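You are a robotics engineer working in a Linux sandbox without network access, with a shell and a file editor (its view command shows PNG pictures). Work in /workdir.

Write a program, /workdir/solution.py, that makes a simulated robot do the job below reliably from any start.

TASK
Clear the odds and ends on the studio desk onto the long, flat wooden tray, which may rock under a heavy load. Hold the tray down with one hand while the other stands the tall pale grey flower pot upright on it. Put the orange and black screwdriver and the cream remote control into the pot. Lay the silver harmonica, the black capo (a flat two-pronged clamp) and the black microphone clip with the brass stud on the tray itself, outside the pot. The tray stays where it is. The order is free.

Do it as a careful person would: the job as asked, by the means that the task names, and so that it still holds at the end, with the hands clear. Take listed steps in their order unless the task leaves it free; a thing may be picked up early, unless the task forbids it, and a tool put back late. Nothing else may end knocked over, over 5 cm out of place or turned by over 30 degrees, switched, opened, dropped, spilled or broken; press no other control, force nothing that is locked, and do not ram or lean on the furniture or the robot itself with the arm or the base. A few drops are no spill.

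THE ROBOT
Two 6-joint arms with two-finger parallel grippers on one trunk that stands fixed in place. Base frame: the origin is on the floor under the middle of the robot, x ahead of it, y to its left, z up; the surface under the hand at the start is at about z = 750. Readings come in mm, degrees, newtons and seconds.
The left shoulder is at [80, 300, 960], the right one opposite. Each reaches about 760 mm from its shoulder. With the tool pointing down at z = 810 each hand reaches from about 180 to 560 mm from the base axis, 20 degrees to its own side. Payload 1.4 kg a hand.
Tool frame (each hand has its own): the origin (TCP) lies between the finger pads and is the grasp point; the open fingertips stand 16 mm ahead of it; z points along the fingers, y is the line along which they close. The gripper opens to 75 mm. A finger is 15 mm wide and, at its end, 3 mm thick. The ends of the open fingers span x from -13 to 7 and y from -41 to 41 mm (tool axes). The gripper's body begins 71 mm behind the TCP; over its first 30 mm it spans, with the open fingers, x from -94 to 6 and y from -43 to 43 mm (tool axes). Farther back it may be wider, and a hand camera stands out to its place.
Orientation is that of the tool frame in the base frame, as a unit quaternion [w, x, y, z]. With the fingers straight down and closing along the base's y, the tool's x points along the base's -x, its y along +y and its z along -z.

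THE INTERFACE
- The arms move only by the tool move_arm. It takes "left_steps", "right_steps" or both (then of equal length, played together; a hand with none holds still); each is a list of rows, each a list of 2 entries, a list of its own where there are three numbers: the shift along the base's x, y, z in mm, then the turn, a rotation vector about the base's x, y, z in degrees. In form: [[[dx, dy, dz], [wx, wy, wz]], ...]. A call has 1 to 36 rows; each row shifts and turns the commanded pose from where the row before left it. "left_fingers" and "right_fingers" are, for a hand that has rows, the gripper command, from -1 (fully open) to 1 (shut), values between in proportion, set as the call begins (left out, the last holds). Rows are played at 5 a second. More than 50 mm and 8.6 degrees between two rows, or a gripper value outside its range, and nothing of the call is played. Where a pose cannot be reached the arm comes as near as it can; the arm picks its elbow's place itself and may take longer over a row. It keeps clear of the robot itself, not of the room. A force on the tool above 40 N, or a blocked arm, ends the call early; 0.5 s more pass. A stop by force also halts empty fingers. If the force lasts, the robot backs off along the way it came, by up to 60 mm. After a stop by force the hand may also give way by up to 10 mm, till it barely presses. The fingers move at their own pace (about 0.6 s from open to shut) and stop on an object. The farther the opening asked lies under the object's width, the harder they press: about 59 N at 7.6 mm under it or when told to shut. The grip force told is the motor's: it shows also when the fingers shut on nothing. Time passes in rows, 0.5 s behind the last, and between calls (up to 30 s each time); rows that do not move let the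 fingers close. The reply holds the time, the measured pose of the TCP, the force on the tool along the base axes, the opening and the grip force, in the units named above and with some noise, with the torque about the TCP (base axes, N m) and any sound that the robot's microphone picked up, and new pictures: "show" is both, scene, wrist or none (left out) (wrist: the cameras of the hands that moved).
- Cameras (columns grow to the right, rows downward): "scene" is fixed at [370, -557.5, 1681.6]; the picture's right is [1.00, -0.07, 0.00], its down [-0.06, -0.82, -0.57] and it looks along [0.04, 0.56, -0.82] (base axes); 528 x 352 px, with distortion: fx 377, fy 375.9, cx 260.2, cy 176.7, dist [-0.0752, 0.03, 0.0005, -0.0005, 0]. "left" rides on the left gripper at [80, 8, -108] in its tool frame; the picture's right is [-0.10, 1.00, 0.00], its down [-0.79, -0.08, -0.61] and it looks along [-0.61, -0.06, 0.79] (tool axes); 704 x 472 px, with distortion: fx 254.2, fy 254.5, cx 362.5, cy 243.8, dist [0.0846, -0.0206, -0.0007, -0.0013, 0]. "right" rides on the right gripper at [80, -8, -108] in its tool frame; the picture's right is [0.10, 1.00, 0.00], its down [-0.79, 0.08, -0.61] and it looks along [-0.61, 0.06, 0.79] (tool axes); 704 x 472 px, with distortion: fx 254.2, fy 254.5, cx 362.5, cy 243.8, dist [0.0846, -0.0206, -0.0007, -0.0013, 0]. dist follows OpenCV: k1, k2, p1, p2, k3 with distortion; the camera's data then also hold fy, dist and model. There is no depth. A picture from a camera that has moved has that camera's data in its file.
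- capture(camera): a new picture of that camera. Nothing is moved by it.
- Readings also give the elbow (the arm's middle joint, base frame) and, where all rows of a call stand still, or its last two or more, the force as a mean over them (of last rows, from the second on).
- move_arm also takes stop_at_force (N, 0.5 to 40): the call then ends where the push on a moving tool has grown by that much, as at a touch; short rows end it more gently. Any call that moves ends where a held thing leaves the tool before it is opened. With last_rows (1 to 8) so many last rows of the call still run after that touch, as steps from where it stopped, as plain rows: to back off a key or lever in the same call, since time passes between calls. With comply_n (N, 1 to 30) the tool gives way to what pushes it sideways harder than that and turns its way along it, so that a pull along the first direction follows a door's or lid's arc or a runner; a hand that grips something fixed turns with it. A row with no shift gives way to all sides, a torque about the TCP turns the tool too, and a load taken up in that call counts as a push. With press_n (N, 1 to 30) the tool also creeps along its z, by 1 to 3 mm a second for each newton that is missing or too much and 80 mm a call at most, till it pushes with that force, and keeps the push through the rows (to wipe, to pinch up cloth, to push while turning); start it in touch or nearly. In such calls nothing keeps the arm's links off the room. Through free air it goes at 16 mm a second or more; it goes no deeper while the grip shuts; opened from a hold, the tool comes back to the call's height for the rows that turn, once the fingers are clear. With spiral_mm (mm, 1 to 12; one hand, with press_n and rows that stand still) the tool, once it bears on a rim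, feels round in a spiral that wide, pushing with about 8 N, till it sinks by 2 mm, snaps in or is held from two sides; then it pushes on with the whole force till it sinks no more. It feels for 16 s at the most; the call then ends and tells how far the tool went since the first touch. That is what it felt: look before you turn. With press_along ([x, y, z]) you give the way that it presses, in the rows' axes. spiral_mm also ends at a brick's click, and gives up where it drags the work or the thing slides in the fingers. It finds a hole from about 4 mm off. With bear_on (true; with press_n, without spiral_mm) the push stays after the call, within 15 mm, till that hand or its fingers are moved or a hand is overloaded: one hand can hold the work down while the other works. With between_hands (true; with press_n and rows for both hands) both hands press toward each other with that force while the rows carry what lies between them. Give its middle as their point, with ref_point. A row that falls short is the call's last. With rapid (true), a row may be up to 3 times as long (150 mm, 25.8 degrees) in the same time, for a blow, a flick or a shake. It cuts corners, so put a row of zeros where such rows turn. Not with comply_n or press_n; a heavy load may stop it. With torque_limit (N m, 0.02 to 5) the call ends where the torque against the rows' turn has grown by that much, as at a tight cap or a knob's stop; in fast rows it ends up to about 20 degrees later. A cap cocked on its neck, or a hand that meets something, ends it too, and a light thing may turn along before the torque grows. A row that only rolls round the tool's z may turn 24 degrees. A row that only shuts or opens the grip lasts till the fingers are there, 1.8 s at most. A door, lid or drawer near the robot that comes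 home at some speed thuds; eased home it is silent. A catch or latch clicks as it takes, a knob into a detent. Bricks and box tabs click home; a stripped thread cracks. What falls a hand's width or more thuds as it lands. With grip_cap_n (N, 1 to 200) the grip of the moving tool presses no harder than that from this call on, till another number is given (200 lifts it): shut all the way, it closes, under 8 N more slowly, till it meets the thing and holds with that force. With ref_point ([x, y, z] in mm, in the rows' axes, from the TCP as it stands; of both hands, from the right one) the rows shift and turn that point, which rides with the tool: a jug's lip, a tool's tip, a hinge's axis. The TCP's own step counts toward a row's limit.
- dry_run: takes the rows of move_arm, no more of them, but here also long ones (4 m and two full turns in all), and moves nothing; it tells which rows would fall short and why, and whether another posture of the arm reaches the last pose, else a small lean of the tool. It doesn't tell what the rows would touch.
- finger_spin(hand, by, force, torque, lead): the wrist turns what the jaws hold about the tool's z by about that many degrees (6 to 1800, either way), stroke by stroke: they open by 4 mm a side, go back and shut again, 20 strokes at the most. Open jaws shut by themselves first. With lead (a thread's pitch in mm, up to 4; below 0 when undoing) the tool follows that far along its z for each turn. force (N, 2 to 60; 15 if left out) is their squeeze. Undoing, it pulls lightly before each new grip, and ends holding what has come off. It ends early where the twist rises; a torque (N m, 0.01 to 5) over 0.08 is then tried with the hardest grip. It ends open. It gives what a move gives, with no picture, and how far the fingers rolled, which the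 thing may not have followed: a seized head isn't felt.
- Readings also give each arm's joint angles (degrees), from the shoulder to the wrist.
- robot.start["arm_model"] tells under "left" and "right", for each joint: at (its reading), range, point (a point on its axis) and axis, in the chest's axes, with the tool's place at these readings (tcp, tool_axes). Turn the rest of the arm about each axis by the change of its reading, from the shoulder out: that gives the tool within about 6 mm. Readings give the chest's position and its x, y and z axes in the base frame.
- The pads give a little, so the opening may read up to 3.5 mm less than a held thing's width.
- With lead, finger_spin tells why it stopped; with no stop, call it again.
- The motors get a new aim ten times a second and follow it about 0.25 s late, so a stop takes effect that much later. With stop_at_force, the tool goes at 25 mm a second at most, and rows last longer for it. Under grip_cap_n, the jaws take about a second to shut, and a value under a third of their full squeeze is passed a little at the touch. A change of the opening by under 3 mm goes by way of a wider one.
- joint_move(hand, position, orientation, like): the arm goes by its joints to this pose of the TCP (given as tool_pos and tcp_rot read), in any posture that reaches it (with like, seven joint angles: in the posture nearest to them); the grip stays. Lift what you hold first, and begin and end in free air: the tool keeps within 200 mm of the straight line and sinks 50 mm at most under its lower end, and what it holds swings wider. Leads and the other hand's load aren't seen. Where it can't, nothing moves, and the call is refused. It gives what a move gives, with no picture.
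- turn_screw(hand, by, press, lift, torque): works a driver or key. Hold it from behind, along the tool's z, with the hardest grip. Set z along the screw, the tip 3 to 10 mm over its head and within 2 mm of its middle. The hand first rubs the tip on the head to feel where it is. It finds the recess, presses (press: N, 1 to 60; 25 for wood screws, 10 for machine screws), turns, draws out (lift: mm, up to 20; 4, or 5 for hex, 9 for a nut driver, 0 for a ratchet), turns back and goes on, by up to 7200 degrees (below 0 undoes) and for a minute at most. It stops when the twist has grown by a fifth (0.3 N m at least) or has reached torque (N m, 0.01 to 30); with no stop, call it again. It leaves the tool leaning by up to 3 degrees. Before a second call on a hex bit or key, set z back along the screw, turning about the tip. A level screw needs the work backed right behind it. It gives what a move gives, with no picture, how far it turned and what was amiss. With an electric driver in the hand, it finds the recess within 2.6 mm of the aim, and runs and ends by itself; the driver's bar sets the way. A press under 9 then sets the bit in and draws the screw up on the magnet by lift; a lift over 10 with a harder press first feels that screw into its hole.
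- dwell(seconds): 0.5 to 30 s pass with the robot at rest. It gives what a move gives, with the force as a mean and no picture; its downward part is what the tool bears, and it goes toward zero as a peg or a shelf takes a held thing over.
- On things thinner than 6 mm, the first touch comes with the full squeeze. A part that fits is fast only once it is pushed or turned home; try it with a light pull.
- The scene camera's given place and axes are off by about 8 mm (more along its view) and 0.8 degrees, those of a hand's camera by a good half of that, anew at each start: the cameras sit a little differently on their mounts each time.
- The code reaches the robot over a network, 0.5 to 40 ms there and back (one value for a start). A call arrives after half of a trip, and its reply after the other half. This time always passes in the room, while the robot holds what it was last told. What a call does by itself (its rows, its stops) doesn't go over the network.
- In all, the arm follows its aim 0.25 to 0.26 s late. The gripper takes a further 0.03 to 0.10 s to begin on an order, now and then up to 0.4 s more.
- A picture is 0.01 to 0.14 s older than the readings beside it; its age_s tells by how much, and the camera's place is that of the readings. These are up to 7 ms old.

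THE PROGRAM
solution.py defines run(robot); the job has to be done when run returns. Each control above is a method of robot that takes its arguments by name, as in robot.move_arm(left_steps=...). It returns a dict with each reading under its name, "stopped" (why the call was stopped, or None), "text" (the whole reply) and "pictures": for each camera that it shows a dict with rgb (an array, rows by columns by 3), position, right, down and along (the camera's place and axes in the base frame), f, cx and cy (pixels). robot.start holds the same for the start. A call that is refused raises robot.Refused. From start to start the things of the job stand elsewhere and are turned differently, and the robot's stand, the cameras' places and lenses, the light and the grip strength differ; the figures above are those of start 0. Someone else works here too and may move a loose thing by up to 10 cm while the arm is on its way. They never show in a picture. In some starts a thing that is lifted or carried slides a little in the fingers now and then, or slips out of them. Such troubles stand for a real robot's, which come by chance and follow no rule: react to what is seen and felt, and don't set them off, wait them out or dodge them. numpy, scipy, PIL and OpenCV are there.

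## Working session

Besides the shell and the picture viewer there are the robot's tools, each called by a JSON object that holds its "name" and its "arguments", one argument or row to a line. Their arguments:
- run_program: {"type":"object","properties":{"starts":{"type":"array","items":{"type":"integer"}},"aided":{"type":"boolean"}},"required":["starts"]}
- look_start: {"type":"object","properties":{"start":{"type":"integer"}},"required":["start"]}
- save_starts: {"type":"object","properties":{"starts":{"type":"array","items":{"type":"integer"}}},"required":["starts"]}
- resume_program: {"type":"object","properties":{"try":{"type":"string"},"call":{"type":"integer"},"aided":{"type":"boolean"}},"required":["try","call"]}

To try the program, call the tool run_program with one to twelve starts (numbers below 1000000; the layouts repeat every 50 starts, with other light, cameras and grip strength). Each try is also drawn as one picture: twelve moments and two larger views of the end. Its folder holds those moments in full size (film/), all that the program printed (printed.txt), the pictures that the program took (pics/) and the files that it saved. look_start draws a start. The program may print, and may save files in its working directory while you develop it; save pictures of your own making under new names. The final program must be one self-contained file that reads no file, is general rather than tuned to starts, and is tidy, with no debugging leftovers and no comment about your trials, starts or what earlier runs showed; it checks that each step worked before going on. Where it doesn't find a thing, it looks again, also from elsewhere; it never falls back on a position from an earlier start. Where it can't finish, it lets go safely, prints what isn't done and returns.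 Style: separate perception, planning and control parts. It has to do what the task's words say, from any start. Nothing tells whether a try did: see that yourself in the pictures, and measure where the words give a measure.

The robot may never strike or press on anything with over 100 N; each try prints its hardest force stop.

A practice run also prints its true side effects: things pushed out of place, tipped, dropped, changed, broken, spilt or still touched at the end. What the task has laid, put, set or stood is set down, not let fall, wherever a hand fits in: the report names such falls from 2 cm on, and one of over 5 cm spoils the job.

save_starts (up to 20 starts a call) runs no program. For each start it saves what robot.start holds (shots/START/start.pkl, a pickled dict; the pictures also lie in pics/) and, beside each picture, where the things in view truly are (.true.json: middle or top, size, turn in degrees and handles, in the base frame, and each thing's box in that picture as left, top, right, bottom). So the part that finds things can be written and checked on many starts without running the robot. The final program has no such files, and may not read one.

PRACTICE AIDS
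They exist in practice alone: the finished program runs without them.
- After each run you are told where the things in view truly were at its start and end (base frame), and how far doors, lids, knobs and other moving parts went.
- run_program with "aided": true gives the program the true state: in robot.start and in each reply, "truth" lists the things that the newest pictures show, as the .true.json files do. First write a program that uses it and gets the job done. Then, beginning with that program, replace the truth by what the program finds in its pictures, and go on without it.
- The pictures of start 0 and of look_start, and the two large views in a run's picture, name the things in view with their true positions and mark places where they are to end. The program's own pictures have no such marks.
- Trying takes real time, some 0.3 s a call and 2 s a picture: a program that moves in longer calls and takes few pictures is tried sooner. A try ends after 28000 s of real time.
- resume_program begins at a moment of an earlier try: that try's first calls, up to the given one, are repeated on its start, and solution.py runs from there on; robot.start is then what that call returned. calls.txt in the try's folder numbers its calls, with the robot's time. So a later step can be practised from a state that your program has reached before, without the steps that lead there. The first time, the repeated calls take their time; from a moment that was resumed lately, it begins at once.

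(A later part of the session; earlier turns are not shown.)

```bash
cd /workdir && cat src/a_base.py src/a_shapes.py src/b_calib.py
```

```text
"""Clear the studio desk onto the wooden tray.

The file has five parts: the shapes of the robot and the things, calibration,
perception, planning and control.  Lengths are in mm and angles in degrees.
"""
import itertools
from dataclasses import dataclass, field, replace
from functools import cache

import cv2
import numpy as np
from scipy import ndimage
from scipy.optimize import least_squares
from scipy.sparse import coo_matrix
from scipy.sparse.csgraph import connected_components, dijkstra
from scipy.spatial import ConvexHull
from scipy.spatial.transform import Rotation

# =============================================================================
# Geometry
# =============================================================================

HANDS = ("left", "right")
OTHER = {"left": "right", "right": "left"}
SIDE = {"left": 1, "right": -1}
UP = np.array([0.0, 0.0, 1.0])
TOOL_DOWN = np.diag([-1.0, 1.0, -1.0])
DESK_Z = 750.0
FULL_OPENING = 75.0


class Trouble(Exception):
    """A step did not work."""


def turn(vector):
    """Rotation matrix (or matrices) of a rotation vector."""
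    return Rotation.from_rotvec(np.radians(vector)).as_matrix()


def turn_vector(matrix):
    return np.degrees(Rotation.from_matrix(matrix).as_rotvec())


def unit(vector):
    return vector / np.maximum(np.linalg.norm(vector, axis=-1, keepdims=True), 1e-9)


def lattice(*axes):
    """All combinations of the given values, one per row."""
    return np.stack(np.meshgrid(*axes, indexing="ij"), -1).reshape(-1, len(axes)).astype(float)


class Pose:
    """A position p with an orientation R."""

    def __init__(self, p=(0, 0, 0), R=np.eye(3)):
        self.p, self.R = np.array(p, float), np.array(R, float)

    def __matmul__(self, other):
        return Pose(self.p + self.R @ other.p, self.R @ other.R)

    def inverse(self):
        return Pose(-self.R.T @ self.p, self.R.T)

    def apply(self, points):
        return np.asarray(points, float) @ self.R.T + self.p

    def local(self, points):
        return (np.asarray(points, float) - self.p) @ self.R

    def shifted(self, shift):
        return Pose(self.p + shift, self.R)

    def toward(self, other, share):
        spin = turn_vector(other.R @ self.R.T)
        return Pose(self.p + share * (other.p - self.p), turn(share * spin) @ self.R)

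    def gap(self, other):
        """Distance and angle to another pose."""
        return np.linalg.norm(other.p - self.p), np.linalg.norm(turn_vector(other.R @ self.R.T))

    @property
    def yaw(self):
        return np.degrees(np.arctan2(self.R[1, 0], self.R[0, 0]))


def flat_pose(x, y, z, yaw):
    return Pose((x, y, z), turn(yaw * UP))


def tool_pose(p, yaw=0.0, lean_x=0.0, lean_y=0.0):
    """The tool pointing down, turned by yaw, then leant about the base's x and y."""
    return Pose(p, turn([lean_x, lean_y, 0]) @ turn(yaw * UP) @ TOOL_DOWN)


class Chain:
    """Kinematics of one arm, for many postures at once."""

    JOINTS = [0, 1, 3, 4, 5, 6]

    def __init__(self, start, hand):
        model = start["arm_model"][hand]
        chest = Pose(start["chest position"], np.transpose(start["chest axes"]))
        self.home = np.array(model["at"])[self.JOINTS]
        self.limits = np.array(model["range"])[self.JOINTS]
        self.points = chest.apply(np.array(model["point"])[self.JOINTS])
        self.axes = unit(np.array(model["axis"])[self.JOINTS] @ chest.R.T)
        self.tool = chest @ Pose(model["tcp"], turn(turn_vector(np.transpose(model["tool_axes"]))))

    def forward(self, angles):
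        """Tool positions and orientations, and each joint's point and axis."""
        angles = np.atleast_2d(angles)
        R = np.tile(np.eye(3), (len(angles), 1, 1))
        shift = np.zeros((len(angles), 3))
        points, axes = [], []
        for point, axis, change in zip(self.points, self.axes, (angles - self.home).T):
            points.append(R @ point + shift)
            axes.append(R @ axis)
            R = R @ turn(change[:, None] * axis)
            shift = points[-1] - R @ point
        return R @ self.tool.p + shift, R @ self.tool.R, np.stack(points, 1), np.stack(axes, 1)

    def pose(self, angles):
        p, R, _, _ = self.forward(angles)
        return Pose(p[0], R[0])

    def solve(self, poses, margin=0.0, offsets=0.0):
        """Joint angles for tool poses, and whether each is reached with a margin to the joints' limits."""
        p, R = np.array([pose.p for pose in poses]), np.array([pose.R for pose in poses])
        angles = np.tile(self.home, (len(p), 1))
        low, high = self.limits[:, 0] + offsets + margin, self.limits[:, 1] + offsets - margin
        for _ in range(16):
            at, facing, points, axes = self.forward(angles)
            error = np.hstack([p - at, 200 * np.radians(turn_vector(R @ facing.transpose(0, 2, 1)))])
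            J = np.concatenate([np.cross(axes, at[:, None] - points), 200 * axes], 2)
            step = np.degrees(np.linalg.solve(J @ J.transpose(0, 2, 1) + 60 * np.eye(6),
                                              J @ error[..., None]))[..., 0]
            step /= np.maximum(1, np.abs(step).max(1, keepdims=True) / 25)
            angles = np.clip(angles + step, low, high)
        return angles, np.linalg.norm(error, axis=1) < 1


def read_pose(reply, hand):
    w, x, y, z = reply[hand + "_tcp_rot"]
    return Pose(reply[hand + "_tool_pos"], Rotation.from_quat([x, y, z, w]).as_matrix())


def read_angles(reply, hand):
    return np.array(reply[hand + "_joint angles"])[Chain.JOINTS]


class View:
    """A picture of a hand camera, with the readings that came with it.

    Its tone holds each pixel's lightness, warmth and redness, as logarithms.
    """

    def __init__(self, reply, hand):
        picture = reply["pictures"][hand]
        self.hand = hand
        self.rgb = np.ascontiguousarray(picture["rgb"], np.uint8)
        self.lens = np.array([[picture["f"], 0, picture["cx"]],
                              [0, picture.get("fy", picture["f"]), picture["cy"]], [0, 0, 1.0]])
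        self.dist = np.array(picture.get("dist", np.zeros(5)), float)
        self.angles = read_angles(reply, hand)
        self.reading = read_pose(reply, hand)
        self.opening = reply[hand + "_width"]
        red, green, blue = cv2.split(np.log(cv2.GaussianBlur(self.rgb.astype(np.float32), (0, 0), 0.7) + 8))
        self.tone = cv2.merge([(red + green + blue) / 3, red - blue, red + blue - 2 * green])
        self.camera = None      # true pose: x to the right, y down, z along the view
        self.clear = None       # pixels that the gripper does not cover
        self.features = None    # spots that other views may show too
        self.colours = None     # for each named colour, how sure (0 to 255) each pixel is to have it
        self.of_desk = None     # clear pixels that show the desk or what lies on it

    def colour(self, name, pixels):
        return sample(self.colours[name], pixels) / np.float32(255)

    def project(self, points, camera=None):
        """Pixels of points; far outside the picture for points out of view."""
        q = (camera or self.camera).local(points)
        x, y = np.moveaxis(q[..., :2] / np.maximum(q[..., 2:], 1e-3), -1, 0)
        k1, k2, p1, p2, k3 = self.dist
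        r2 = np.minimum(x * x + y * y, 3.0)
        gain = 1 + r2 * (k1 + r2 * (k2 + r2 * k3))
        bent = np.stack([x * gain + 2 * p1 * x * y + p2 * (r2 + 2 * x * x),
                         y * gain + 2 * p2 * x * y + p1 * (r2 + 2 * y * y)], -1)
        pixels = bent * np.diag(self.lens)[:2] + self.lens[:2, 2]
        pixels[(r2 >= 3.0) | (q[..., 2] < 1)] = -999
        return pixels

    def bearings(self, pixels):
        """Unit rays of pixels in the camera's axes."""
        flat = cv2.undistortPointsIter(np.reshape(pixels, (-1, 1, 2)).astype(float), self.lens,
                                       self.dist, None, None, (3, 30, 1e-6)).reshape(-1, 2)
        return unit(np.c_[flat, np.ones(len(flat))])

    def on_level(self, pixels, z):
        """Where the rays of pixels meet a level plane."""
        rays = self.bearings(pixels) @ self.camera.R.T
        return self.camera.p + rays * (z - self.camera.p[2]) / np.minimum(rays[:, 2:], -0.05)


def sample(image, pixels):
    """Values of an image at any array of pixels; zero outside it."""
    flat = pixels.reshape(-1, 2).astype(np.float32)
    padded = np.vstack([flat, np.zeros((-len(flat) % 1024, 2), np.float32)]).reshape(-1, 1024, 2)
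    values = cv2.remap(image, padded, None, cv2.INTER_LINEAR)
    return values.reshape((-1,) + image.shape[2:])[:len(flat)].reshape(pixels.shape[:-1] + image.shape[2:])


class Grid:
    """Square cells over a part of the desk: rows along x, columns along y."""

    def __init__(self, low, high, cell):
        self.low, self.cell = np.array(low, float), cell
        self.xy = np.stack(np.meshgrid(np.arange(low[0], high[0], cell), np.arange(low[1], high[1], cell),
                                       indexing="ij"), -1).astype(float)
        self.shape = self.xy.shape[:2]

    def points(self, z):
        return np.dstack([self.xy, np.broadcast_to(z, self.shape)])

    def lookup(self, values, points):
        cells = np.rint((points[..., :2] - self.low) / self.cell).astype(int)
        return values[np.clip(cells[..., 0], 0, self.shape[0] - 1), np.clip(cells[..., 1], 0, self.shape[1] - 1)]


WORK_AREA = ((240, -640), (780, 640))
REACH_AREA = ((240, -590), (780, 560))


def interpolate(waypoints, step, turn_step):
    """Poses along straight lines through the waypoints, the first one included."""
    path = [waypoints[0]]
    for a, b in zip(waypoints, waypoints[1:]):
        distance, angle = a.gap(b)
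        count = int(max(distance / step, angle / turn_step)) + 1
        path += [a.toward(b, (i + 1) / count) for i in range(count)]
    return path


# =============================================================================
# The things: convex coloured parts in a frame on the surface that they lie on
# =============================================================================

def block(xs, ys, zs):
    return lattice(xs, ys, zs)


def ring(radius, z, count=48):
    angles = np.arange(count) * 2 * np.pi / count
    return np.c_[radius * np.cos(angles), radius * np.sin(angles), np.full(count, z)]


def rod(a, b, radius, end_radius=None):
    tip_over = Rotation.align_vectors([np.subtract(b, a)], [UP])[0]
    return np.vstack([tip_over.apply(ring(radius, 0, 12)) + a, tip_over.apply(ring(end_radius or radius, 0, 12)) + b])


def trough(x, radius, half_length):
    """The slats of a round trough that lies along y, open at the top."""
    rim = [(x + r * np.sin(a), radius - r * np.cos(a)) for a in np.radians(np.linspace(-135, 135, 10))
           for r in (radius + 0.7, radius - 2.5)]
    return [np.array([(u, y, z) for u, z in rim[i:i + 4] for y in (-half_length, half_length)])
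            for i in range(0, len(rim) - 2, 2)]


@dataclass(eq=False)
class Grip:
    """A place where a thing can be pinched."""
    at: tuple               # the point between the pads
    across: float           # direction in which the fingers close
    width: float
    openings: tuple         # the most forgiving one first
    bite: tuple             # how far the fingertips must, and should, reach past that point
    most_roll: int = 0      # how far the line between the fingertips may slope
    cost: float = 0.0
    lean: float = 0.0       # how far the pinched faces lean in the direction in which the fingers close


@dataclass(eq=False)
class Shape:
    name: str
    parts: list             # colour and corner points of each
    grips: list = field(default_factory=list)

    def __post_init__(self):
        self.points = np.vstack([points for _, points in self.parts])
        self.height = self.points[:, 2].max()
        self.radius = np.hypot(*self.points[:, :2].T).max()
        self.outline = self.points[ConvexHull(self.points[:, :2]).vertices] * [1, 1, 0]
        self.faces = [np.unique(ConvexHull(points).equations.round(4), axis=0) for _, points in self.parts]


TRAY_BED, TRAY_STRIP = 8.0, 14.0
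BED_LOW, BED_HIGH = np.array([-220, -53]), np.array([220, 75])
TRAY = Shape("tray", [("tray", block([-220, 220], [-75, 75], [0, TRAY_BED])),
                      ("tray", block([-220, 220], [-75, -53], [0, TRAY_STRIP]))])

POT_HEIGHT, POT_WALL, POT_FLOOR = 185.0, 6.0, 9.0
POT_LEVELS, POT_RADII = [0, 25, 100, POT_HEIGHT], [52, 62, 67, 73]
POT = Shape("flower pot", [("pale", np.vstack([ring(r, z, 20) for r, z in zip(POT_RADII, POT_LEVELS)]))],
            [Grip(turn(bearing * UP) @ (68.5, 0, POT_HEIGHT - 24), bearing, 7, (40,), (10, 10), lean=4)
             for bearing in range(0, 360, 20)])
# The space over the pot that the screwdriver's handle may stand in.
POT_CROWN = Shape("crown", [("orange", np.vstack([ring(75, POT_HEIGHT, 12), ring(90, POT_HEIGHT + 55, 12)]))])

SCREWDRIVER = Shape("screwdriver",
                    [("silver", rod((0, 0, 15), (50, 0, 14.5), 3)),
                     ("silver", rod((50, 0, 14.5), (100, 0, 14), 3)),
                     ("orange", np.vstack([rod((-103, 0, 16), (-98, 0, 16), 8, 15),
                                           rod((-98, 0, 16), (-88, 0, 16), 15, 16.5)])),
                     ("orange", rod((-24, 0, 15), (-1, 0, 15), 14.5)),
                     ("black", np.vstack([rod((-88, 0, 16), (-55, 0, 16), 16.5),
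                                          rod((-55, 0, 16), (-25, 0, 15), 16.5, 13.5)]))],
                    [Grip((-68, 0, 16), 90, 32, (54, 46, 40), (5, 12), 25),
                     Grip((-42, 0, 15.5), 90, 30, (50, 39), (5, 12), 25),
                     Grip((-14, 0, 15), 90, 28, (48, 37), (5, 12), 25)])

REMOTE = Shape("remote control", [("cream", block([-55, 0, 55], [-17, 17], [1, 10]))],
               [Grip((x, 0, 5.5), 90, 33.5, (54, 48, 43), (4, 5.5)) for x in (-40, 40, 0)])

HARMONICA = Shape("harmonica", [("silver", np.vstack([block([-51, 0, 51], [-14, 14], [6, 15]),
                                                      block([-49, 49], [-11, 11], [1, 20])]))],
                  [Grip((x, 0, 10.5), 90, 27, (48, 42, 37), (3, 8), 10, abs(x) / 15) for x in (0, -15, 15, -30, 30)])

CLIP = Shape("microphone clip",
             [("brass", rod((10, 0, 11.5), (26, 0, 11.5), 7))] + [("black", slat) for slat in trough(-8.5, 17, 27.5)],
             [Grip((0, 0, 15), 0, 51, (70, 63), (3, 9), 15),
              Grip((6, 0, 15), 90, 55, (73, 66), (3, 10), 15, 1.0),
              Grip((-23, 0, 15), 90, 55, (73, 66), (3, 10), 15, 2.5),
              Grip((-8.5, -19, 17), 0, 34, (52, 45), (5, 10), 20, 2.0),
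              Grip((-8.5, 19, 17), 0, 34, (52, 45), (5, 10), 20, 2.0)])

CAPO = Shape("capo",
             [("black", block([-34.8, -25], [-22.5, 26], [3, 10])),
              ("black", block([-25, 36.3], [10, 26], [2, 11])),
              ("black", flat_pose(-30, -7, 0, -14).apply(block([0, 62], [-4, 4], [3, 10]))),
              ("silver", rod((-30, -7, 11), (-30, -7, 12), 6.5))],
< truncated lines 342-370 >
...Pose([79.8, 7.7 * s, -108], turn(turn_vector(np.transpose(axes))))


def nudged(pose, change):
    return Pose(pose.p + change[:3], turn(change[3:]) @ pose.R)


def outline_pixels(view, camera, points, tangents):
    """Pixels of outline points and the picture normals there."""
    pixels = view.project(points, camera)
    along = unit(view.project(points + 0.01 * tangents, camera) - pixels)
    return pixels, np.stack([along[..., 1], -along[..., 0]], -1)


def finger_outline(view):
    points, tangents = [], []
    for side in (-1, 1):
        for a, b, count in FINGER_EDGES + [CARRIAGE_EDGE] * (side == SIDE[view.hand]):
            run = FINGER_OUTLINE[b] - FINGER_OUTLINE[a]
            shares = (np.arange(count)[:, None] + 0.5) / count * 0.8 + 0.1
            points.append((FINGER_OUTLINE[a] + shares * run + [0, view.opening / 2, 0]) * [1, side, 1])
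            tangents.append(np.tile(-side * run * [1, side, 1], (count, 1)))
    return np.vstack(points), np.vstack(tangents)


def fit_mount(views):
    """The camera's pose on the hand, from the outline of the dark open fingers in its pictures."""
    view, nominal = views[0], nominal_mount(views[0].hand)
    light = np.mean([np.sqrt(v.rgb.max(2).astype(np.float32)) for v in views], 0)
    points, tangents = finger_outline(view)

    def contrast(shifts):
        pixels, normals = outline_pixels(view, nominal, points - shifts[:, None], tangents)
        return np.clip(sample(light, pixels + 2.5 * normals) - sample(light, pixels - 2.5 * normals), -1, 2).mean(1)

    shifts = lattice(*[np.arange(-14, 14.1, 1)] * 3)
    change = np.r_[shifts[np.concatenate([contrast(some) for some in np.array_split(shifts, 20)]).argmax()], 0, 0, 0]
    offsets = np.arange(-4, 4.1, 0.2)
    for _ in range(3):
        pixels, normals = outline_pixels(view, nudged(nominal, change), points, tangents)
        across = pixels[:, None] + offsets[:, None] * normals[:, None]
        rise = sample(light, across + normals[:, None]) ** 2 - sample(light, across - normals[:, None]) ** 2
        edge = across[np.arange(len(points)), rise.argmax(1)]

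        def misfit(x):
            off = ((view.project(points, nudged(nominal, x)) - edge) * normals).sum(1)
            return np.r_[off[rise.max(1) > 6] / 0.7, x / MOUNT_SPREAD]

        change = least_squares(misfit, change, loss="soft_l1").x
    return nudged(nominal, change)


def uncovered_pixels(view, mount):
    """Mask of the picture without the fingers and the gripper's body."""
    covered = np.zeros(view.rgb.shape[:2], np.uint8)
    finger = np.vstack([FINGER_OUTLINE[:7], [[-75, 1, -66], [-40, 23, -72], [9, 23, -68]]])
    body = lattice([-90, 10], [-43, -20, 0, 20, 43], [-64, -80, -105])
    outlines = [view.project((finger + [0, view.opening / 2, 0]) * [1, side, 1], mount) for side in (-1, 1)]
    corners = view.project(body, mount)
    corners = corners[corners[:, 0] > -900]
    corners = np.vstack([corners, corners + [0, 300]])
    outlines.append(cv2.convexHull(corners.astype(np.float32)))
    for outline in outlines:
        cv2.fillPoly(covered, [np.rint(outline).astype(np.int32)], 1)
    covered[:3] = 1
    return 1 - cv2.dilate(covered, np.ones((7, 7), np.uint8)).astype(np.float32)


class ArmModel:
    """Turns an arm's readings into true poses: joint offsets, sag under its own weight, camera mount."""

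    # Spread of the unknowns: six joint offsets, four compliances (degrees per N m), the mount.
    SPREAD = np.array([0.7, 0.7, 0.7, 2.5, 2.5, 3.5, 0.06, 0.1, 0.4, 0.4, 0.5, 0.5, 0.5, 0.2, 0.2, 0.2])
    PLAY = np.array([0.12, 0.1, 0.1, 0.2, 0.2, 0.2])
    LIMIT_MARGIN = np.array([4, 4, 17, 3, 6, 3])

    def __init__(self, start, hand):
        self.chain = Chain(start, hand)
        self.finger_mount = nominal_mount(hand)
        self.errors = np.zeros(len(self.SPREAD))

    @property
    def mount(self):
        return nudged(self.finger_mount, self.errors[10:])

    def bending(self, angles):
        """Matrix from the offsets and compliances to the error of each joint."""
        p, R, points, axes = (part[0] for part in self.chain.forward(angles))
        centres = np.array([points[0], points[1:3].mean(0), points[2:4].mean(0), points[4], points[5],
                            p + R @ [-44, 0, -90]])
        weights = -np.outer([0, 14, 10, 4.5, 4, 5], UP) / 1000
        torques = [axes[j] @ np.cross(centres[j:] - points[j], weights[j:]).sum(0) for j in range(6)]
        return np.hstack([np.eye(6), np.diag(torques)[:, 1:5]])

    def true_pose(self, reading, angles, play=0.0):
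        true_angles = angles + self.bending(angles) @ self.errors[:10] + play
        return self.chain.pose(true_angles) @ self.chain.pose(angles).inverse() @ reading

    def postures(self, poses):
        """True joint angles for true poses, and whether the arm reaches each with ease."""
        return self.chain.solve(poses, self.LIMIT_MARGIN, self.errors[:6])

    def readings_for(self, poses):
        """What the motors read when the tool truly is at each of these poses."""
        angles, _ = self.chain.solve(poses, offsets=self.errors[:6])
        return [self.chain.pose(q - self.bending(q) @ self.errors[:10]) @ self.chain.pose(q).inverse() @ t
                for q, t in zip(angles, poses)]

    def camera_slopes(self, view):
        """How the camera's place and turn (radians) change with the errors and with the joints' play."""
        _, R, points, axes = (part[0] for part in self.chain.forward(view.angles))
        joints = np.radians(np.vstack([np.cross(axes, view.camera.p - points).T, axes.T]))
        mount = np.block([[R, np.zeros((3, 3))], [np.zeros((3, 3)), np.radians(R)]])
        return np.hstack([joints @ self.bending(view.angles), mount]), joints


def desk_features(view):
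    """SIFT features of the picture as seen from straight above: pixels and descriptors."""
    height = view.camera.p[2] - DESK_Z
    reach = 1.9 * height
    grid = Grid(np.maximum(view.camera.p[:2] - reach, (150, -750)),
                np.minimum(view.camera.p[:2] + reach, (880, 750)), np.clip(height / 380, 0.5, 0.9))
    pixels = view.project(grid.points(DESK_Z + 15)).astype(np.float32)
    grey = sample(cv2.cvtColor(view.rgb, cv2.COLOR_RGB2GRAY), pixels)
    mask = cv2.erode((sample(view.clear, pixels) > 0.99).astype(np.uint8), np.ones((13, 13), np.uint8))
    sift = cv2.SIFT_create(nfeatures=2500, contrastThreshold=0.015, edgeThreshold=6)
    spots = {k.pt: cv2.KeyPoint(*k.pt, k.size, 0, k.response, k.octave)
             for k in sift.detect(grey, mask) if k.size * grid.cell < 14}
    spots, descriptors = sift.compute(grey, list(spots.values()))
    if not spots:
        return np.zeros((0, 2)), np.zeros((0, 128), np.float32)
    return (sample(pixels, np.array([k.pt for k in spots])),
            np.sqrt(descriptors / np.maximum(descriptors.sum(1, keepdims=True), 1)))


def match_features(a, b):
    """Index pairs of the features that two views share."""
    (pixels_a, marks_a), (pixels_b, marks_b) = a.features, b.features
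    if min(len(pixels_a), len(pixels_b)) < 10:
        return np.zeros((0, 2), int)
    unlike = np.sqrt(np.maximum(2 - 2 * marks_a @ marks_b.T, 0))
    at_a, at_b = np.float32(a.on_level(pixels_a, DESK_Z + 15)), np.float32(b.on_level(pixels_b, DESK_Z + 15))
    unlike[np.hypot(at_a[:, :1] - at_b[:, 0], at_a[:, 1:2] - at_b[:, 1]) > 80] = 0.8
    best = unlike.argmin(1)
    first, second = np.partition(unlike, 1, axis=1)[:, :2].T
    good = np.flatnonzero((first < 0.75 * second) & (first < 0.42)
                          & (unlike.argmin(0)[best] == np.arange(len(best))))
    return np.c_[good, best[good]]


def feature_products(views, seen_in, track, bearings, points, tolerance):
    """Per view and feature, the products of the slopes by camera (6), by place (3) and the miss (1)."""
    rays = np.einsum("nij,nj->ni", np.array([v.camera.R for v in views])[seen_in], bearings)
    offsets = points[track] - np.array([v.camera.p for v in views])[seen_in]
    toward, distance = unit(offsets), np.linalg.norm(offsets, axis=1)
    miss = 300 * np.linalg.norm(toward - rays, axis=1)
    weight = (300 / 0.7 / np.sqrt(1 + (miss / tolerance) ** 2))[:, None, None]
    by_point = weight * (np.eye(3) - toward[:, :, None] * toward[:, None]) / distance[:, None, None]
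    by_turn = weight * np.cross(np.eye(3), rays[:, None])
    terms = np.concatenate([-by_point, by_turn, by_point, weight * (toward - rays)[..., None]], 2)
    products = np.zeros((len(views), len(points), 10, 10))
    products[seen_in, track] = terms.transpose(0, 2, 1) @ terms
    return products


def tray_edge_terms(view, tray, tolerance):
    """How far the tray's outline in a view lies from where it should, with the slopes by camera and by tray."""
    ends = tray.apply(TRAY_EDGES)
    shares = np.linspace(0.04, 0.96, 12)[:, None, None]
    points = (ends[:, 0] + shares * (ends[:, 1] - ends[:, 0])).reshape(-1, 3)
    tangents = np.tile(unit(ends[:, 1] - ends[:, 0]), (len(shares), 1))
    offsets = points - view.camera.p
    distance, outward = np.linalg.norm(offsets, axis=1)[:, None], unit(np.cross(offsets, tangents))
    steps = np.arange(-3 - tolerance, 3 + tolerance, 0.2)
    pixels = view.project(points[:, None] + steps[:, None] / 300 * (distance * outward)[:, None])
    rise = ndimage.gaussian_filter1d(sample(view.tone, pixels)[..., 1], 4, order=1, mode="nearest")
    good = ((rise.max(1) > 0.006) & (sample(view.clear, pixels).min(1) > 0.99)
            & ((np.cross(tangents, UP) * offsets).sum(1) > 0))
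    miss = steps[rise.argmax(1)]
    weight = good / 0.7 / np.sqrt(1 + (miss / tolerance) ** 2)
    by_shift = 300 * weight[:, None] * outward / distance
    by_turn = 300 * weight[:, None] * np.cross(offsets / distance, outward)
    by_yaw = np.radians((by_shift * np.cross(UP, points - tray.p)).sum(1))
    view.dbg = (miss * distance[:, 0] / 300, good)  #DBG
    return weight * miss, np.hstack([by_shift, by_turn]), -np.c_[by_shift[:, :2], by_yaw]


class Calibration:
    """Finds both arms' errors by a bundle adjustment over the survey pictures."""

    def __init__(self, start):
        self.arms = {hand: ArmModel(start, hand) for hand in HANDS}
        self.matches = {}

    def place(self, view, play=0.0):
        arm = self.arms[view.hand]
        view.camera = arm.true_pose(view.reading, view.angles, play) @ arm.mount

    def view(self, reply, hand):
        view = View(reply, hand)
        self.place(view)
        view.clear = uncovered_pixels(view, self.arms[hand].mount)
        return view

    def fit_mounts(self, views):
        for hand, arm in self.arms.items():
            arm.finger_mount = fit_mount([v for v in views if v.hand == hand])
        for view in views:
            self.place(view)
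            view.clear = uncovered_pixels(view, self.arms[view.hand].mount)

    def tracks(self, views):
        """Features seen in three views or more: view, point, pixel of each sighting."""
        fresh = [view for view in views if view.features is None]
        for view in fresh:
            view.features = desk_features(view)
        self.matches = {(a, b): match_features(a, b) if a in fresh or b in fresh else self.matches[a, b]
                        for a, b in itertools.combinations(views, 2)}
        first = np.cumsum([0] + [len(v.features[0]) for v in views])
        links = np.vstack([pairs + first[[views.index(a), views.index(b)]] for (a, b), pairs in self.matches.items()])
        _, track = connected_components(coo_matrix((np.ones(len(links)), links.T), (first[-1],) * 2), False)
        seen_in = np.repeat(np.arange(len(views)), np.diff(first))
        counts = coo_matrix((np.ones(len(track)), (track, seen_in))).toarray()
        keep = ((counts.sum(1) >= 3) & (counts.max(1) == 1))[track]
        if keep.sum() < 30:
            raise Trouble("the pictures have too little in common to measure the arms")
        pixels = np.vstack([v.features[0] for v in views])
        return seen_in[keep], np.unique(track[keep], return_inverse=True)[1], pixels[keep]

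    def adjust(self, views, tray=None, settled=False):
        """Gauss-Newton over the arms' errors, each view's joint play, the tray's pose and the features' places.

        The tray, once it is found, gives the scale and the level.  Returns its better pose,
        unless that is settled.
        """
        seen_in, track, pixels = self.tracks(views)
        count, size = len(views), len(ArmModel.SPREAD)
        bearings, points = np.zeros((len(track), 3)), np.zeros((track.max() + 1, 3))
        for i in np.unique(seen_in):
            bearings[seen_in == i] = views[i].bearings(pixels[seen_in == i])
            points[track[seen_in == i]] = views[i].on_level(pixels[seen_in == i], DESK_Z + 15)
        x = np.concatenate([self.arms[hand].errors for hand in HANDS] + [np.zeros(6 * count + 3)])
        prior = np.r_[ArmModel.SPREAD, ArmModel.SPREAD, np.tile(ArmModel.PLAY, count),
                      np.full(3, 0.01 if settled else 50)] ** -2.0
        for tolerance in np.maximum(12 * 0.7 ** np.arange(*((2, 12) if settled else (0, 20))), 0.6):
            slopes = np.zeros((count, 6, len(x)))
            for i, view in enumerate(views):
                own = slice(size * HANDS.index(view.hand), size * (HANDS.index(view.hand) + 1))
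                play = slice(2 * size + 6 * i, 2 * size + 6 * i + 6)
                self.arms[view.hand].errors = x[own]
                self.place(view, x[play])
                slopes[i, :, own], slopes[i, :, play] = self.arms[view.hand].camera_slopes(view)
            products = feature_products(views, seen_in, track, bearings, points, tolerance)
            per_view, per_point = products.sum(1), products.sum(0)
            spread = np.linalg.inv(per_point[:, 6:9, 6:9] + 1e-3 * np.eye(3))
            coupling = np.einsum("vcx,vpck->xpk", slopes, products[:, :, :6, 6:9], optimize=True)
            carried = np.einsum("xpk,pkl->xpl", coupling, spread).reshape(len(x), -1)
            normal = (np.einsum("vcx,vcd,vdy->xy", slopes, per_view[:, :6, :6], slopes, optimize=True)
                      - carried @ coupling.reshape(len(x), -1).T + np.diag(prior))
            slope = (np.einsum("vcx,vc->x", slopes, per_view[:, :6, 9])
                     - carried @ per_point[:, 6:9, 9].ravel() + prior * x)
            moved = tray and flat_pose(*(tray.p[:2] + x[-3:-1]), DESK_Z, tray.yaw + x[-1])
            for view, by_unknowns in zip(views, slopes) if tray else ():
                miss, by_camera, by_tray = tray_edge_terms(view, moved, tolerance)
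                rows = by_camera @ by_unknowns
                rows[:, -3:] = by_tray
                normal, slope = normal + rows.T @ rows, slope + rows.T @ miss
            step = -np.linalg.solve(normal, slope)
            x = x + step
            points -= np.einsum("pkl,pl->pk", spread, per_point[:, 6:9, 9] + np.tensordot(step, coupling, 1))
        self.dbg = (x, points, np.linalg.inv(normal))  #DBG
        return moved
```

```bash
cd /workdir && tail -12 src/a_shapes.py; head -24 src/b_calib.py; cat src/c_perception.py | head -250
```

```text
CAPO = Shape("capo",
             [("black", block([-34.8, -25], [-22.5, 26], [3, 10])),
              ("black", block([-25, 36.3], [10, 26], [2, 11])),
              ("black", flat_pose(-30, -7, 0, -14).apply(block([0, 62], [-4, 4], [3, 10]))),
              ("silver", rod((-30, -7, 11), (-30, -7, 12), 6.5))],
             [Grip((-2, -18, 6), 0, 65.5, (75,), (4, 6), 5, 0.5),
              Grip((-3, 4, 6), 90, 44, (62, 56), (3, 6), 5),
              Grip((14, 18, 6), 90, 16, (30,), (3, 6), 10, 1.0),
              Grip((8, -16.5, 6), 76, 8, (24,), (0.5, 6), 20, 3.0)])

FOR_TRAY, FOR_POT = (HARMONICA, CLIP, CAPO), (REMOTE, SCREWDRIVER)

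# =============================================================================
# Calibration: where the cameras and the fingers truly are
# =============================================================================

# Outline of a finger as its camera sees it (tool axes, y counted from the pad),
# from the outer root over the tip down the back edge; then the carriage's edge.
FINGER_OUTLINE = np.array([[10.8, 20.8, -58.9], [8.1, 23.3, -54.3], [6.9, 7.1, -12.1], [6.9, 2.3, 14.9],
                           [5.3, 0.2, 16.3], [-6.4, -0.3, 14.1], [-39.5, 1.2, -24.2],
                           [9.3, -12.8, -64.8], [9.3, -31.5, -64.7]])
FINGER_EDGES = [(0, 1, 4), (1, 2, 12), (2, 3, 6), (3, 4, 2), (4, 5, 4), (5, 6, 12)]
CARRIAGE_EDGE = (7, 8, 6)
# The tray's upper edges, anticlockwise; its x runs along it and its raised strip is at -y.
TRAY_EDGES = np.array([[[220, 75, 8], [-220, 75, 8]], [[-220, 75, 8], [-220, -50, 8]],
                       [[-220, -75, 14], [220, -75, 14]], [[220, -50, 8], [220, 75, 8]]], float)
MOUNT_SPREAD = np.array([4, 4, 4, 0.3, 0.3, 0.3])


def nominal_mount(hand):
    """The camera's pose in the tool frame as built."""
    s = SIDE[hand]
    axes = [[-0.0976 * s, 0.9952, 0], [-0.7872, -0.0772 * s, -0.6118], [-0.6089, -0.0597 * s, 0.7910]]
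    return Pose([79.8, 7.7 * s, -108], turn(turn_vector(np.transpose(axes))))



# =============================================================================
# Perception
# =============================================================================

# Lightness, warmth and redness, counted from the desk's: middle and spread.
COLOURS = {"desk": ((-0.05, 0.0, 0.005), (0.32, 0.08, 0.03)),
           "tray": ((0.36, -0.255, 0.07), (0.16, 0.05, 0.025)),
           "shade": ((-0.8, -0.08, 0.035), (0.22, 0.07, 0.028)),
           "black": ((-1.15, -0.3, 0.12), (0.42, 0.22, 0.06)),
           "orange": ((-0.1, 0.5, 0.16), (0.35, 0.2, 0.06)),
           "brass": ((-0.2, 0.4, -0.28), (0.4, 0.3, 0.1)),
           "cream": ((0.35, -0.47, 0.085), (0.22, 0.06, 0.025)),
           "silver": ((-0.15, -0.44, 0.11), (0.5, 0.11, 0.03)),
           "pale": ((0.1, -0.42, 0.115), (0.3, 0.15, 0.03))}
WOODS = ("desk", "tray")
# Dark brown is the desk in deep shade, or a black thing that mirrors it.
IN_SHADE = {"desk": 0.9, "wood": 0.6, "black": 0.5, "silver": 0.1}
ANY_COLOUR = 2.0
DEEPEST_SHADOW = 0.9
LEAST_MATCH, SURE_MATCH = 0.45, 0.5
EXPECTATION = 0.13      # what a match gains by being where the thing is thought to be


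def desk_tones(view):
    pixels = view.project(Grid(*WORK_AREA, 5).points(DESK_Z))
    return sample(view.tone, pixels)[sample(view.clear, pixels) > 0.99]


class Palette:
    """Tells colours apart whatever a camera's cast and a picture's exposure are, with the desk as the measure."""

    def __init__(self, views):
        self.desk = {}
        for hand in HANDS:
            tones = np.vstack([desk_tones(v) for v in views if v.hand == hand])
            tones = tones[tones[:, 0] > np.median(tones[:, 0]) - 0.2]
            self.desk[hand] = np.median(tones[abs(tones[:, 1] - np.percentile(tones[:, 1], 80)) < 0.1], 0)

    def label(self, view):
        """Gives the view, for each colour, how sure each pixel is to have it rather than that of the wood."""
        desk = self.desk[view.hand].copy()
        tones = desk_tones(view)
        tones = tones[(abs(tones - desk) < (0.7, 0.08, 0.08)).all(1)]
        if len(tones) > 50:
            desk[0] = np.median(tones[:, 0])
        odds = {}
        for colour, (middle, spread) in COLOURS.items():
            off = (view.tone - np.float32(desk + middle)) / np.float32(spread)
            odds[colour] = (1 + (off * off).sum(2) / 5) ** -4 / np.float32(np.prod(spread))
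        light = view.tone[..., 0]
        for colour in WOODS:
            odds[colour] *= np.clip((light - np.float32(desk[0] - DEEPEST_SHADOW)) / 0.4, 0, 1) ** 3
        for colour in ("black", "silver"):
            odds[colour] += 20 * np.clip((np.float32(desk[0] - 0.7) - light) / 0.4, 0, 1)
        pale, shade = odds.pop("pale"), odds.pop("shade")
        wood, everything = odds["desk"] + odds["tray"], sum(odds.values()) + ANY_COLOUR
        sure = {colour: own / (everything if colour in WOODS else own + wood + ANY_COLOUR)
                for colour, own in odds.items()}
        sure["wood"] = wood / everything
        for colour, share in IN_SHADE.items():
            sure[colour] += (share - sure[colour]) * shade / (shade + everything)
        roughness = cv2.GaussianBlur(abs(light - cv2.GaussianBlur(light, (0, 0), 3)), (0, 0), 3)
        sure["pale"] = pale / (pale + odds["desk"] + odds["black"] + ANY_COLOUR)
        sure["smooth"] = sure["pale"] / (1 + (roughness / 0.04) ** 4)
        view.colours = {colour: np.uint8(255 * values + 0.5) for colour, values in sure.items()}
        return view


def sharpness(view, points):
    """How finely, and how squarely from above, a view shows level places."""
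    offsets = view.camera.p - points
    return 1e5 * np.maximum(offsets[..., 2], 0) ** 2 / (offsets * offsets).sum(-1) ** 2


def paint(image, corners, value):
    """Fills the convex hull of (column, row) corners."""
    cv2.fillConvexPoly(image, cv2.convexHull(np.rint(corners * 16).astype(np.int32)), value, cv2.LINE_8, 4)


def surroundings(covered, cell):
    """The band round a covered area."""
    distance = cv2.distanceTransform(np.uint8(~covered), cv2.DIST_L2, 3) * cell
    return (distance > 2.5) & (distance < 9)


def footprint(shape, pose, grid, eye=None):
    """Number (from 1) of the part that covers each cell, seen from an eye or else from high above."""
    eye = pose.p + 1e5 * UP if eye is None else eye
    parts = [pose.apply(points) for _, points in shape.parts]
    labels = np.zeros(grid.shape, np.uint8)
    for i in np.argsort([-np.linalg.norm(points.mean(0) - eye) for points in parts]):
        paint(labels, ((cast(parts[i], eye, pose.p[2])[:, :2] - grid.low) / grid.cell)[:, ::-1], int(i) + 1)
    return labels


def silhouette(view, shape, pose):
    """Mask of the pixels that a thing covers in a view, and a few more."""
    mask = np.zeros(view.clear.shape, np.uint8)
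    for _, points in shape.parts:
        inside = np.vstack([points, (points + points.mean(0)) / 2])
        pixels = view.project(pose.apply(inside))
        if (pixels[:, 0] > -900).sum() > 2:
            paint(mask, pixels[pixels[:, 0] > -900], 1)
    return cv2.dilate(mask, np.ones((7, 7), np.uint8))


def cast(points, eye, z):
    """Where the lines from an eye through points meet a level."""
    return eye + (points - eye) * (z - eye[2]) / np.minimum(points[:, 2:] - eye[2], -5)


def plan_view(masks, grid, z, colours):
    """Maps of colours on a level, from the masked pixels of all views together, and how well each cell was seen."""
    points = grid.points(z)
    sums, seen = {colour: np.zeros(grid.shape, np.float32) for colour in colours}, np.full(grid.shape, 1e-3)
    for view, mask in masks.items():
        pixels = view.project(points)
        weight = sample(mask, pixels) * sharpness(view, points) ** 2
        seen += weight
        for colour in colours:
            sums[colour] += weight * view.colour(colour, pixels)
    return {colour: np.float32(total / seen) for colour, total in sums.items()}, seen


def likely_poses(shape, views, grid, allowed, count, around="wood"):
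    """The best places (x, y, yaw) for a shape's footprint on the colour maps."""
    names = np.array([""] + [colour for colour, _ in shape.parts])
    maps, _ = plan_view({v: v.clear for v in views}, grid, DESK_Z + shape.height / 2, {around, *names[1:]})
    for colour, values in maps.items():
        values[~allowed] = 0.7 if colour == around else 0.2
    half = np.ceil((shape.radius + 10) / grid.cell) * grid.cell
    patch = Grid((-half, -half), (half + 1, half + 1), grid.cell)
    best, yaws = np.zeros(grid.shape), np.zeros(grid.shape)
    for yaw in np.arange(-180, 180, min(12, 300 / shape.radius)):
        painted = names[footprint(shape, flat_pose(0, 0, 0, yaw), patch)]
        masks = {colour: np.float32(painted == colour) for colour in set(names[1:])}
        inside = (sum(cv2.filter2D(maps[colour], -1, mask / mask.sum() ** 0.5) for colour, mask in masks.items())
                  / sum(mask.sum() ** 0.5 for mask in masks.values()))
        band = np.float32(surroundings(painted != "", grid.cell))
        score = inside * cv2.filter2D(maps[around], -1, band / band.sum()) * allowed
        yaws[score > best], best = yaw, np.maximum(best, score)
    peaks = np.argwhere((best == ndimage.maximum_filter(best, int(40 / grid.cell))) & (best > 0.15))
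    peaks = sorted(map(tuple, peaks), key=lambda cell: -best[cell])[:count]
    return [(*grid.xy[cell], yaws[cell]) for cell in peaks]


def climb(score, start, steps, strides):
    """Pattern search for the highest score: up to so many strides with these steps, then with ever finer ones."""
    best, top = np.array(start, float), score(np.array(start, float))
    for size in (1, 0.5, 0.25, 0.125):
        for _ in range(strides):
            before = top
            for step in np.vstack([np.diag(steps), -np.diag(steps)]) * size:
                value = score(best + step)
                if value > top:
                    best, top = best + step, value
            if top == before:
                break
    return best, top


class Patch:
    """What one view shows round a thing's place, laid out on the surface under it."""

    def __init__(self, view, shape, pose):
        self.shape, self.eye = shape, view.camera.p
        outline = cast(pose.apply(shape.points), self.eye, pose.p[2])[:, :2]
        self.grid = Grid(outline.min(0) - 20, outline.max(0) + 20, 0.6)
        pixels = view.project(self.grid.points(pose.p[2]))
        self.weight = sample(view.of_desk, pixels) * np.float32(sharpness(view, pose.p))
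        names = ["wood"] + [colour for colour, _ in shape.parts]
        colours = list(dict.fromkeys(names))
        self.colour_of_part = np.array([colours.index(name) for name in names])
        self.maps = np.array([self.weight * view.colour(colour, pixels) for colour in colours])

    def painted(self, pose):
        return self.colour_of_part[footprint(self.shape, pose, self.grid, self.eye)]

    def agreement(self, pose):
        return np.take_along_axis(self.maps, self.painted(pose)[None], 0).sum()

    def tally(self, pose, lenient):
        """Agreeing and seen area of the band round the thing, and of each of its colours.

        The band should show wood; if lenient, anything but the thing's main colour counts nearly as much.
        """
        labels, maps = self.painted(pose), list(self.maps)
        areas = [surroundings(labels > 0, self.grid.cell)] + [labels == n for n in range(1, len(maps))]
        if lenient:
            main = maps[1 + np.argmax([area.sum() for area in areas[1:]])]
            maps[0] = np.maximum(maps[0], 0.75 * (self.weight - main))
        return np.array([[agreeing[area].sum(), self.weight[area].sum()] for agreeing, area in zip(maps, areas)])


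def visibility(view, shape, pose):
    return sample(view.of_desk, view.project(pose.apply(shape.points))).mean()


def shows_well(view, shape, pose):
    if shape is POT:
        return sample(view.clear, view.project(pose.p + ring(POT_RADII[-1], POT_HEIGHT))).mean() > 0.4
    return visibility(view, shape, pose) > 0.9 and sharpness(view, pose.p) > 0.7


def fit_thing(shape, pose, views, strides=6, expected=False):
    """The pose near a guess at which a lying thing best fits the views, and how well it does (0 to 1).

    Where the thing is expected, the fit keeps close to the guess and is judged leniently.
    """
    worth = {v: visibility(v, shape, pose) ** 2 * sharpness(v, pose.p) for v in views}
    patches = [Patch(v, shape, pose) for v in sorted(views, key=worth.get)[-4:]
               if worth[v] > max(0.04, 0.15 * max(worth.values()))]
    if not patches:
        return pose, 0.0

    def posed(x):
        return flat_pose(x[0], x[1], pose.p[2], x[2])

    def score(x):
        return sum(patch.agreement(posed(x)) for patch in patches) - pull * ((x[:2] - pose.p[:2]) ** 2).sum()

    pull = 8e-4 * expected * sum(patch.weight[patch.painted(pose) > 0].sum() for patch in patches)
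    best, _ = climb(score, (*pose.p[:2], pose.yaw), (3, 3, 240 / shape.radius), strides)
    agreeing, seen = (sum(patch.tally(posed(best), expected) for patch in patches) + (0, 1e-6)).T
    shown = min(1.0, 2 * max(visibility(v, shape, posed(best)) for v in views))
    shares = np.maximum(agreeing / seen, 0.05)
    return posed(best), shown * shares[0] * np.exp(np.average(np.log(shares[1:]), weights=seen[1:] ** 0.5))


def pot_paleness(views, feet):
    """How much of a pot's body, standing at each of these places, the views show smooth and pale."""
    body = feet[:, None] + np.vstack([ring(radius - 18, z, 5) for radius, z in ((62, 30), (67, 90), (71, 150))])
    total, seen = np.zeros(len(feet)), np.full(len(feet), 3.0)
    for view in views:
        pixels = view.project(body)
        clear = sample(view.clear, pixels)
        total, seen = total + (clear * view.colour("smooth", pixels)).sum(1), seen + clear.sum(1)
    return total / seen


def pot_contrast(views, feet):
    """How clearly the views show the rim and the sides of a pot standing at each of these places."""
    total, seen = np.zeros(len(feet)), np.full(len(feet), 15.0)
    levels = np.linspace(25, 175, 12)
    radii = np.interp(levels, POT_LEVELS, POT_RADII)
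    rim = np.array([ring(POT_RADII[-1] + off, POT_HEIGHT, 24) for off in (2.5, -2.5, -2.5 - POT_WALL, 2.5 - POT_WALL)])
    for view in views:
        dx, dy, dz = (view.camera.p - feet).T
```

```bash
cd /workdir && tail -n +251 src/c_perception.py
```

```text
        aside = np.arccos(np.minimum((POT_RADII[-1] + 0.07 * (dz - POT_HEIGHT)) / np.hypot(dx, dy), 1))
        pairs = [np.broadcast_to(np.hstack([rim[:2], rim[2:]]), (len(feet), 2, 48, 3))]
        for bearing in (np.arctan2(dy, dx) + aside, np.arctan2(dy, dx) - aside):
            outward = np.c_[np.cos(bearing), np.sin(bearing), 0 * bearing][:, None, None]
            pairs.append(outward * (radii + [[2.5], [-2.5]])[..., None] + levels[:, None] * UP)
        pixels = view.project(feet[:, None, None] + np.concatenate(pairs, 2))
        tones, clear = sample(view.tone, pixels), sample(view.clear, pixels).min(1)
        step = np.linalg.norm((tones[:, 0] - tones[:, 1]) * (1, 2, 2), axis=2)
        edge = view.colour("pale", pixels[:, 1]) * step ** 2 / (step ** 2 + 0.1 ** 2)
        total, seen = total + (clear * edge).sum(1), seen + clear.sum(1)
    return total / seen


def fit_pot(feet, views, strides=6):
    """The pot's pose near the best of these places, and how well it fits (0 to 1)."""
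    paleness = pot_paleness(views, feet)
    palest = np.argsort(paleness)[-2500:]
    foot = feet[palest[(paleness[palest] * pot_contrast(views, feet[palest]) ** 2).argmax()]]
    best, contrast = climb(lambda x: pot_contrast(views, x[None])[0] - 3e-4 * (x[2] - foot[2]) ** 2,
                           foot, (3, 3, 2), strides)
    return Pose(best), contrast * min(1.0, pot_paleness(views, best[None])[0] / 0.35)


def pot_contents(view, pose):
    """The shares of the pot's mouth in which a view from above shows orange, and corners: the pot itself has none."""
    mouth = np.zeros(view.clear.shape, np.uint8)
    opening = view.project(pose.p + ring(POT_RADII[-1] - POT_WALL - 6, POT_HEIGHT))
    if (opening[:, 0] > -900).sum() > 2:
        paint(mouth, opening[opening[:, 0] > -900], 1)
    inside = mouth * cv2.erode(view.clear, np.ones((15, 15)))
    corners = cv2.cornerMinEigenVal(cv2.GaussianBlur(view.tone[..., 0], (0, 0), 1), 9) > 1.5e-3
    return [(inside * marked).sum() / (inside.sum() + 1) for marked in (view.colours["orange"] > 127, corners)]


def find_tray(views):
    grid = Grid(*WORK_AREA, 3)
    for x, y, yaw in likely_poses(TRAY, views, grid, np.ones(grid.shape, bool), 1, around="desk"):
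        return flat_pose(x, y, DESK_Z, yaw % 180 - 180)
    raise Trouble("the tray is not to be seen")


def find_front_edge(views, tray):
    """The desk's front edge as a pose on it, with x pointing onto the desk."""
    grid = Grid(tray.p[:2] - (190, 450), tray.p[:2] + (-40, 450), 1.5)
    desk = plan_view({v: v.clear for v in views}, grid, DESK_Z, ["desk"])[0]["desk"]
    line = block([-3, 3], np.arange(-440, 440, 4), [0]).reshape(2, -1, 3)

    def contrast(edge):
        off, on = grid.lookup(desk, edge.apply(line)).mean(1)
        return on - off

    return max((flat_pose(tray.p[0] - back, tray.p[1], DESK_Z, yaw)
                for back, yaw in lattice(np.arange(60, 160, 1.5), np.arange(-4, 4.1, 0.2))), key=contrast)


def signed_distance(mask, cell):
    """Distance to a masked area, below zero inside it."""
    outside, inside = (cv2.distanceTransform(np.uint8(m), cv2.DIST_L2, 5) for m in (~mask, mask))
    return (outside - inside + np.where(mask, 0.5, -0.5)) * cell


def around(place):
    """The area in which a thing may be that was moved from a place, or fell there."""
    return place[:2] - 170, place[:2] + 170


class Scene:
    """What is known of the desk: the tray, where the things are, and the gear that is in the way."""

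    def __init__(self, calibration, views):
        self.calibration, self.survey, self.close_ups = calibration, views, []
        calibration.fit_mounts(views)
        calibration.adjust(views)
        self.palette = Palette(views)
        for view in views:
            self.palette.label(view)
            view.features = None
        self.tray = calibration.adjust(views, find_tray(views))
        self.front_edge = find_front_edge(views, self.tray)
        self.grid = Grid(*WORK_AREA, 2)
        self.poses = {}         # where each thing is thought to be
        self.lost = set()       # things that have not been seen there
        self.in_pot = set()     # things that left the fingers over the pot
        self.overview, self.sightings, self.gear = views, [], None
        self.take_in(views)

    def take_in(self, views):
        """Finds all things anew in views of the whole desk."""
        found = [shape for shape in (POT, SCREWDRIVER, REMOTE, HARMONICA, CAPO, CLIP)
                 if shape not in self.in_pot and self.find(shape, views)]
        self.overview, self.sightings, self.gear = views, [(shape, self.poses[shape]) for shape in found], None

    def level_at(self, xy):
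        on_tray = (abs(self.tray.local([*xy, DESK_Z])[:2]) < BED_HIGH).all()
        return DESK_Z + TRAY_BED * on_tray

    def on_tray(self, shape):
        """Whether all that a thing rests on is over the tray."""
        points = self.tray.local(self.poses[shape].apply(ring(POT_RADII[0] - 5, 0) if shape is POT else 0.9 * shape.outline))
        return ((points[:, :2] > (BED_LOW if shape is POT else -BED_HIGH)) & (points[:, :2] < BED_HIGH)).all()

    def learn_from(self, view):
        """Makes the arms' models right for the posture in which a close view was taken."""
        self.close_ups = self.close_ups[-7:] + [view]
        self.calibration.adjust(self.survey + self.close_ups, self.tray, settled=True)

    def prepare(self, views):
        """Gives each view its colours, and marks the pixels that show the desk."""
        for view in views:
            if view.colours is None:
                self.palette.label(view)
            rows, columns = view.clear.shape
            pixels = lattice(np.arange(1.5, rows, 4), np.arange(1.5, columns, 4))[:, ::-1]
            depth = self.front_edge.local(view.on_level(pixels, DESK_Z))[:, 0].reshape(len(range(2, rows, 4)), -1)
            view.of_desk = view.clear * (cv2.resize(depth, (columns, rows)) > 2)
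            if POT in self.poses:
                view.of_desk *= 1 - silhouette(view, POT, self.poses[POT])

    def fit_in_place(self, shape, views, strides=6):
        known = self.poses[shape]
        if shape is POT:
            feet = Grid(known.p[:2] - 4 * strides, known.p[:2] + 4 * strides + 1, 4).points(self.level_at(known.p[:2]))
            return fit_pot(feet.reshape(-1, 3), views, strides)
        return fit_thing(shape, known, views, strides, expected=True)

    def fit_within(self, shape, views, area):
        grid = Grid(*np.clip(area, *REACH_AREA), 5 if shape is POT else 2)
        allowed = self.front_edge.local(grid.points(DESK_Z))[..., 0] > 2
        if shape is POT:
            return fit_pot(grid.points(DESK_Z + TRAY_BED / 2)[allowed], views)
        for other in self.poses.keys() - self.lost - {shape}:
            allowed &= footprint(other, self.poses[other], grid) == 0
        fits = [fit_thing(shape, flat_pose(x, y, self.level_at((x, y)), yaw), views)
                for x, y, yaw in likely_poses(shape, views, grid, allowed, 4)]
        fits = [fit for fit in fits if grid.lookup(allowed, fit[0].p)]
        note("   fits", [(p.p[:2].round(), round(p.yaw), round(float(q), 2)) for p, q in fits])  #DBG
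        return max(fits, key=lambda fit: fit[1], default=(Pose(), 0))

    def accept(self, shape, pose, match):
        seen(self, shape, pose, match)  #DBG
        if match < LEAST_MATCH:
            self.lost.add(shape)
            return False
        self.poses[shape] = pose
        self.lost.discard(shape)
        self.in_pot.discard(shape)
        if not self.on_tray(shape) and all(pose.gap(former)[0] > 10 for _, former in self.sightings):
            self.sightings.append((shape, pose))
            self.gear = None
        return True

    def check(self, shape, views):
        """Whether the views show a thing at or near its place; its pose is then brought up to date."""
        self.prepare(views)
        pose, match = self.fit_in_place(shape, views)
        match *= pose.gap(self.poses[shape])[0] < 20
        fits = [(pose, match + EXPECTATION)]
        if match < 0.7:
            fits.append(self.fit_within(shape, views, around(self.poses[shape].p)))
        return self.accept(shape, *max(fits, key=lambda fit: fit[1]))

    def find(self, shape, views, area=REACH_AREA):
        """Whether the views show a thing anywhere in an area; its pose is then brought up to date."""
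        self.prepare(views)
        return self.accept(shape, *self.fit_within(shape, views, area))

    def follow(self, views):
        """Follows each thing that the views happen to show well away from its place; returns those things."""
        self.prepare(views)
        moved = set()
        for shape in self.poses.keys() - self.lost:
            known = self.poses[shape]
            good = [view for view in views if shows_well(view, shape, known)]
            match_here = self.fit_in_place(shape, good, strides=1)[1] if good else 1.0
            if match_here < SURE_MATCH:
                pose, match = self.fit_within(shape, good, around(known.p))
                note("   follow", shape.name, round(known.gap(pose)[0]), f"q{match_here:.2f}/{match:.2f}")  #DBG
                if match > max(SURE_MATCH, match_here + EXPECTATION):
                    self.accept(shape, pose, match)
                    moved.add(shape)
        return moved

    def expect(self, shape, pose):
        """Takes a thing that left the fingers at this pose to be right under it, until it is seen."""
        self.poses[shape] = flat_pose(*pose.p[:2], self.level_at(pose.p[:2]), pose.yaw * (shape is not POT))
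        self.lost.add(shape)
        if shape in FOR_POT and self.poses[shape].gap(self.poses[POT])[0] < POT_RADII[-1] + 30:
            self.in_pot.add(shape)

    def shows_in_pot(self, shape, view):
        """Whether a view from above shows a thing inside the pot."""
        self.prepare([view])
        orange, corners = pot_contents(view, self.fit_in_place(POT, [view], strides=2)[0])
        note("   inpot", f"{orange:.4f} {corners:.4f}")  #DBG
        return orange > 0.006 if shape is SCREWDRIVER else corners > 0.012

    def gear_distances(self):
        """Maps of the distance to the gear and to the leads: all that is not bare desk, the tray or one of the things."""
        if self.gear is None:
            masks = {view: view.of_desk.copy() for view in self.overview}
            for (view, mask), sighting in itertools.product(masks.items(), self.sightings):
                mask *= 1 - silhouette(view, *sighting)
            maps, seen = plan_view(masks, self.grid, DESK_Z + 2, ["desk", "tray"])
            by_tray = signed_distance(footprint(TRAY, self.tray, self.grid) > 0, self.grid.cell) < 8
            taken = maps["desk"] + np.where(by_tray, 1, 0.25) * maps["tray"] < 0.3
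            taken = taken[tuple(ndimage.distance_transform_edt(seen < 0.02, return_distances=False, return_indices=True))]
            taken &= self.front_edge.local(self.grid.points(DESK_Z))[..., 0] > 8
            for sighting in self.sightings:
                taken &= signed_distance(footprint(*sighting, self.grid) > 0, self.grid.cell) > 3
            pieces, _ = ndimage.label(taken, np.ones((3, 3)))
            bulky, slim = ndimage.binary_opening(taken, np.ones((5, 5))), taken & (np.bincount(pieces.ravel())[pieces] > 25)
            self.gear = signed_distance(bulky, self.grid.cell), signed_distance(slim, self.grid.cell)
        return self.gear
```

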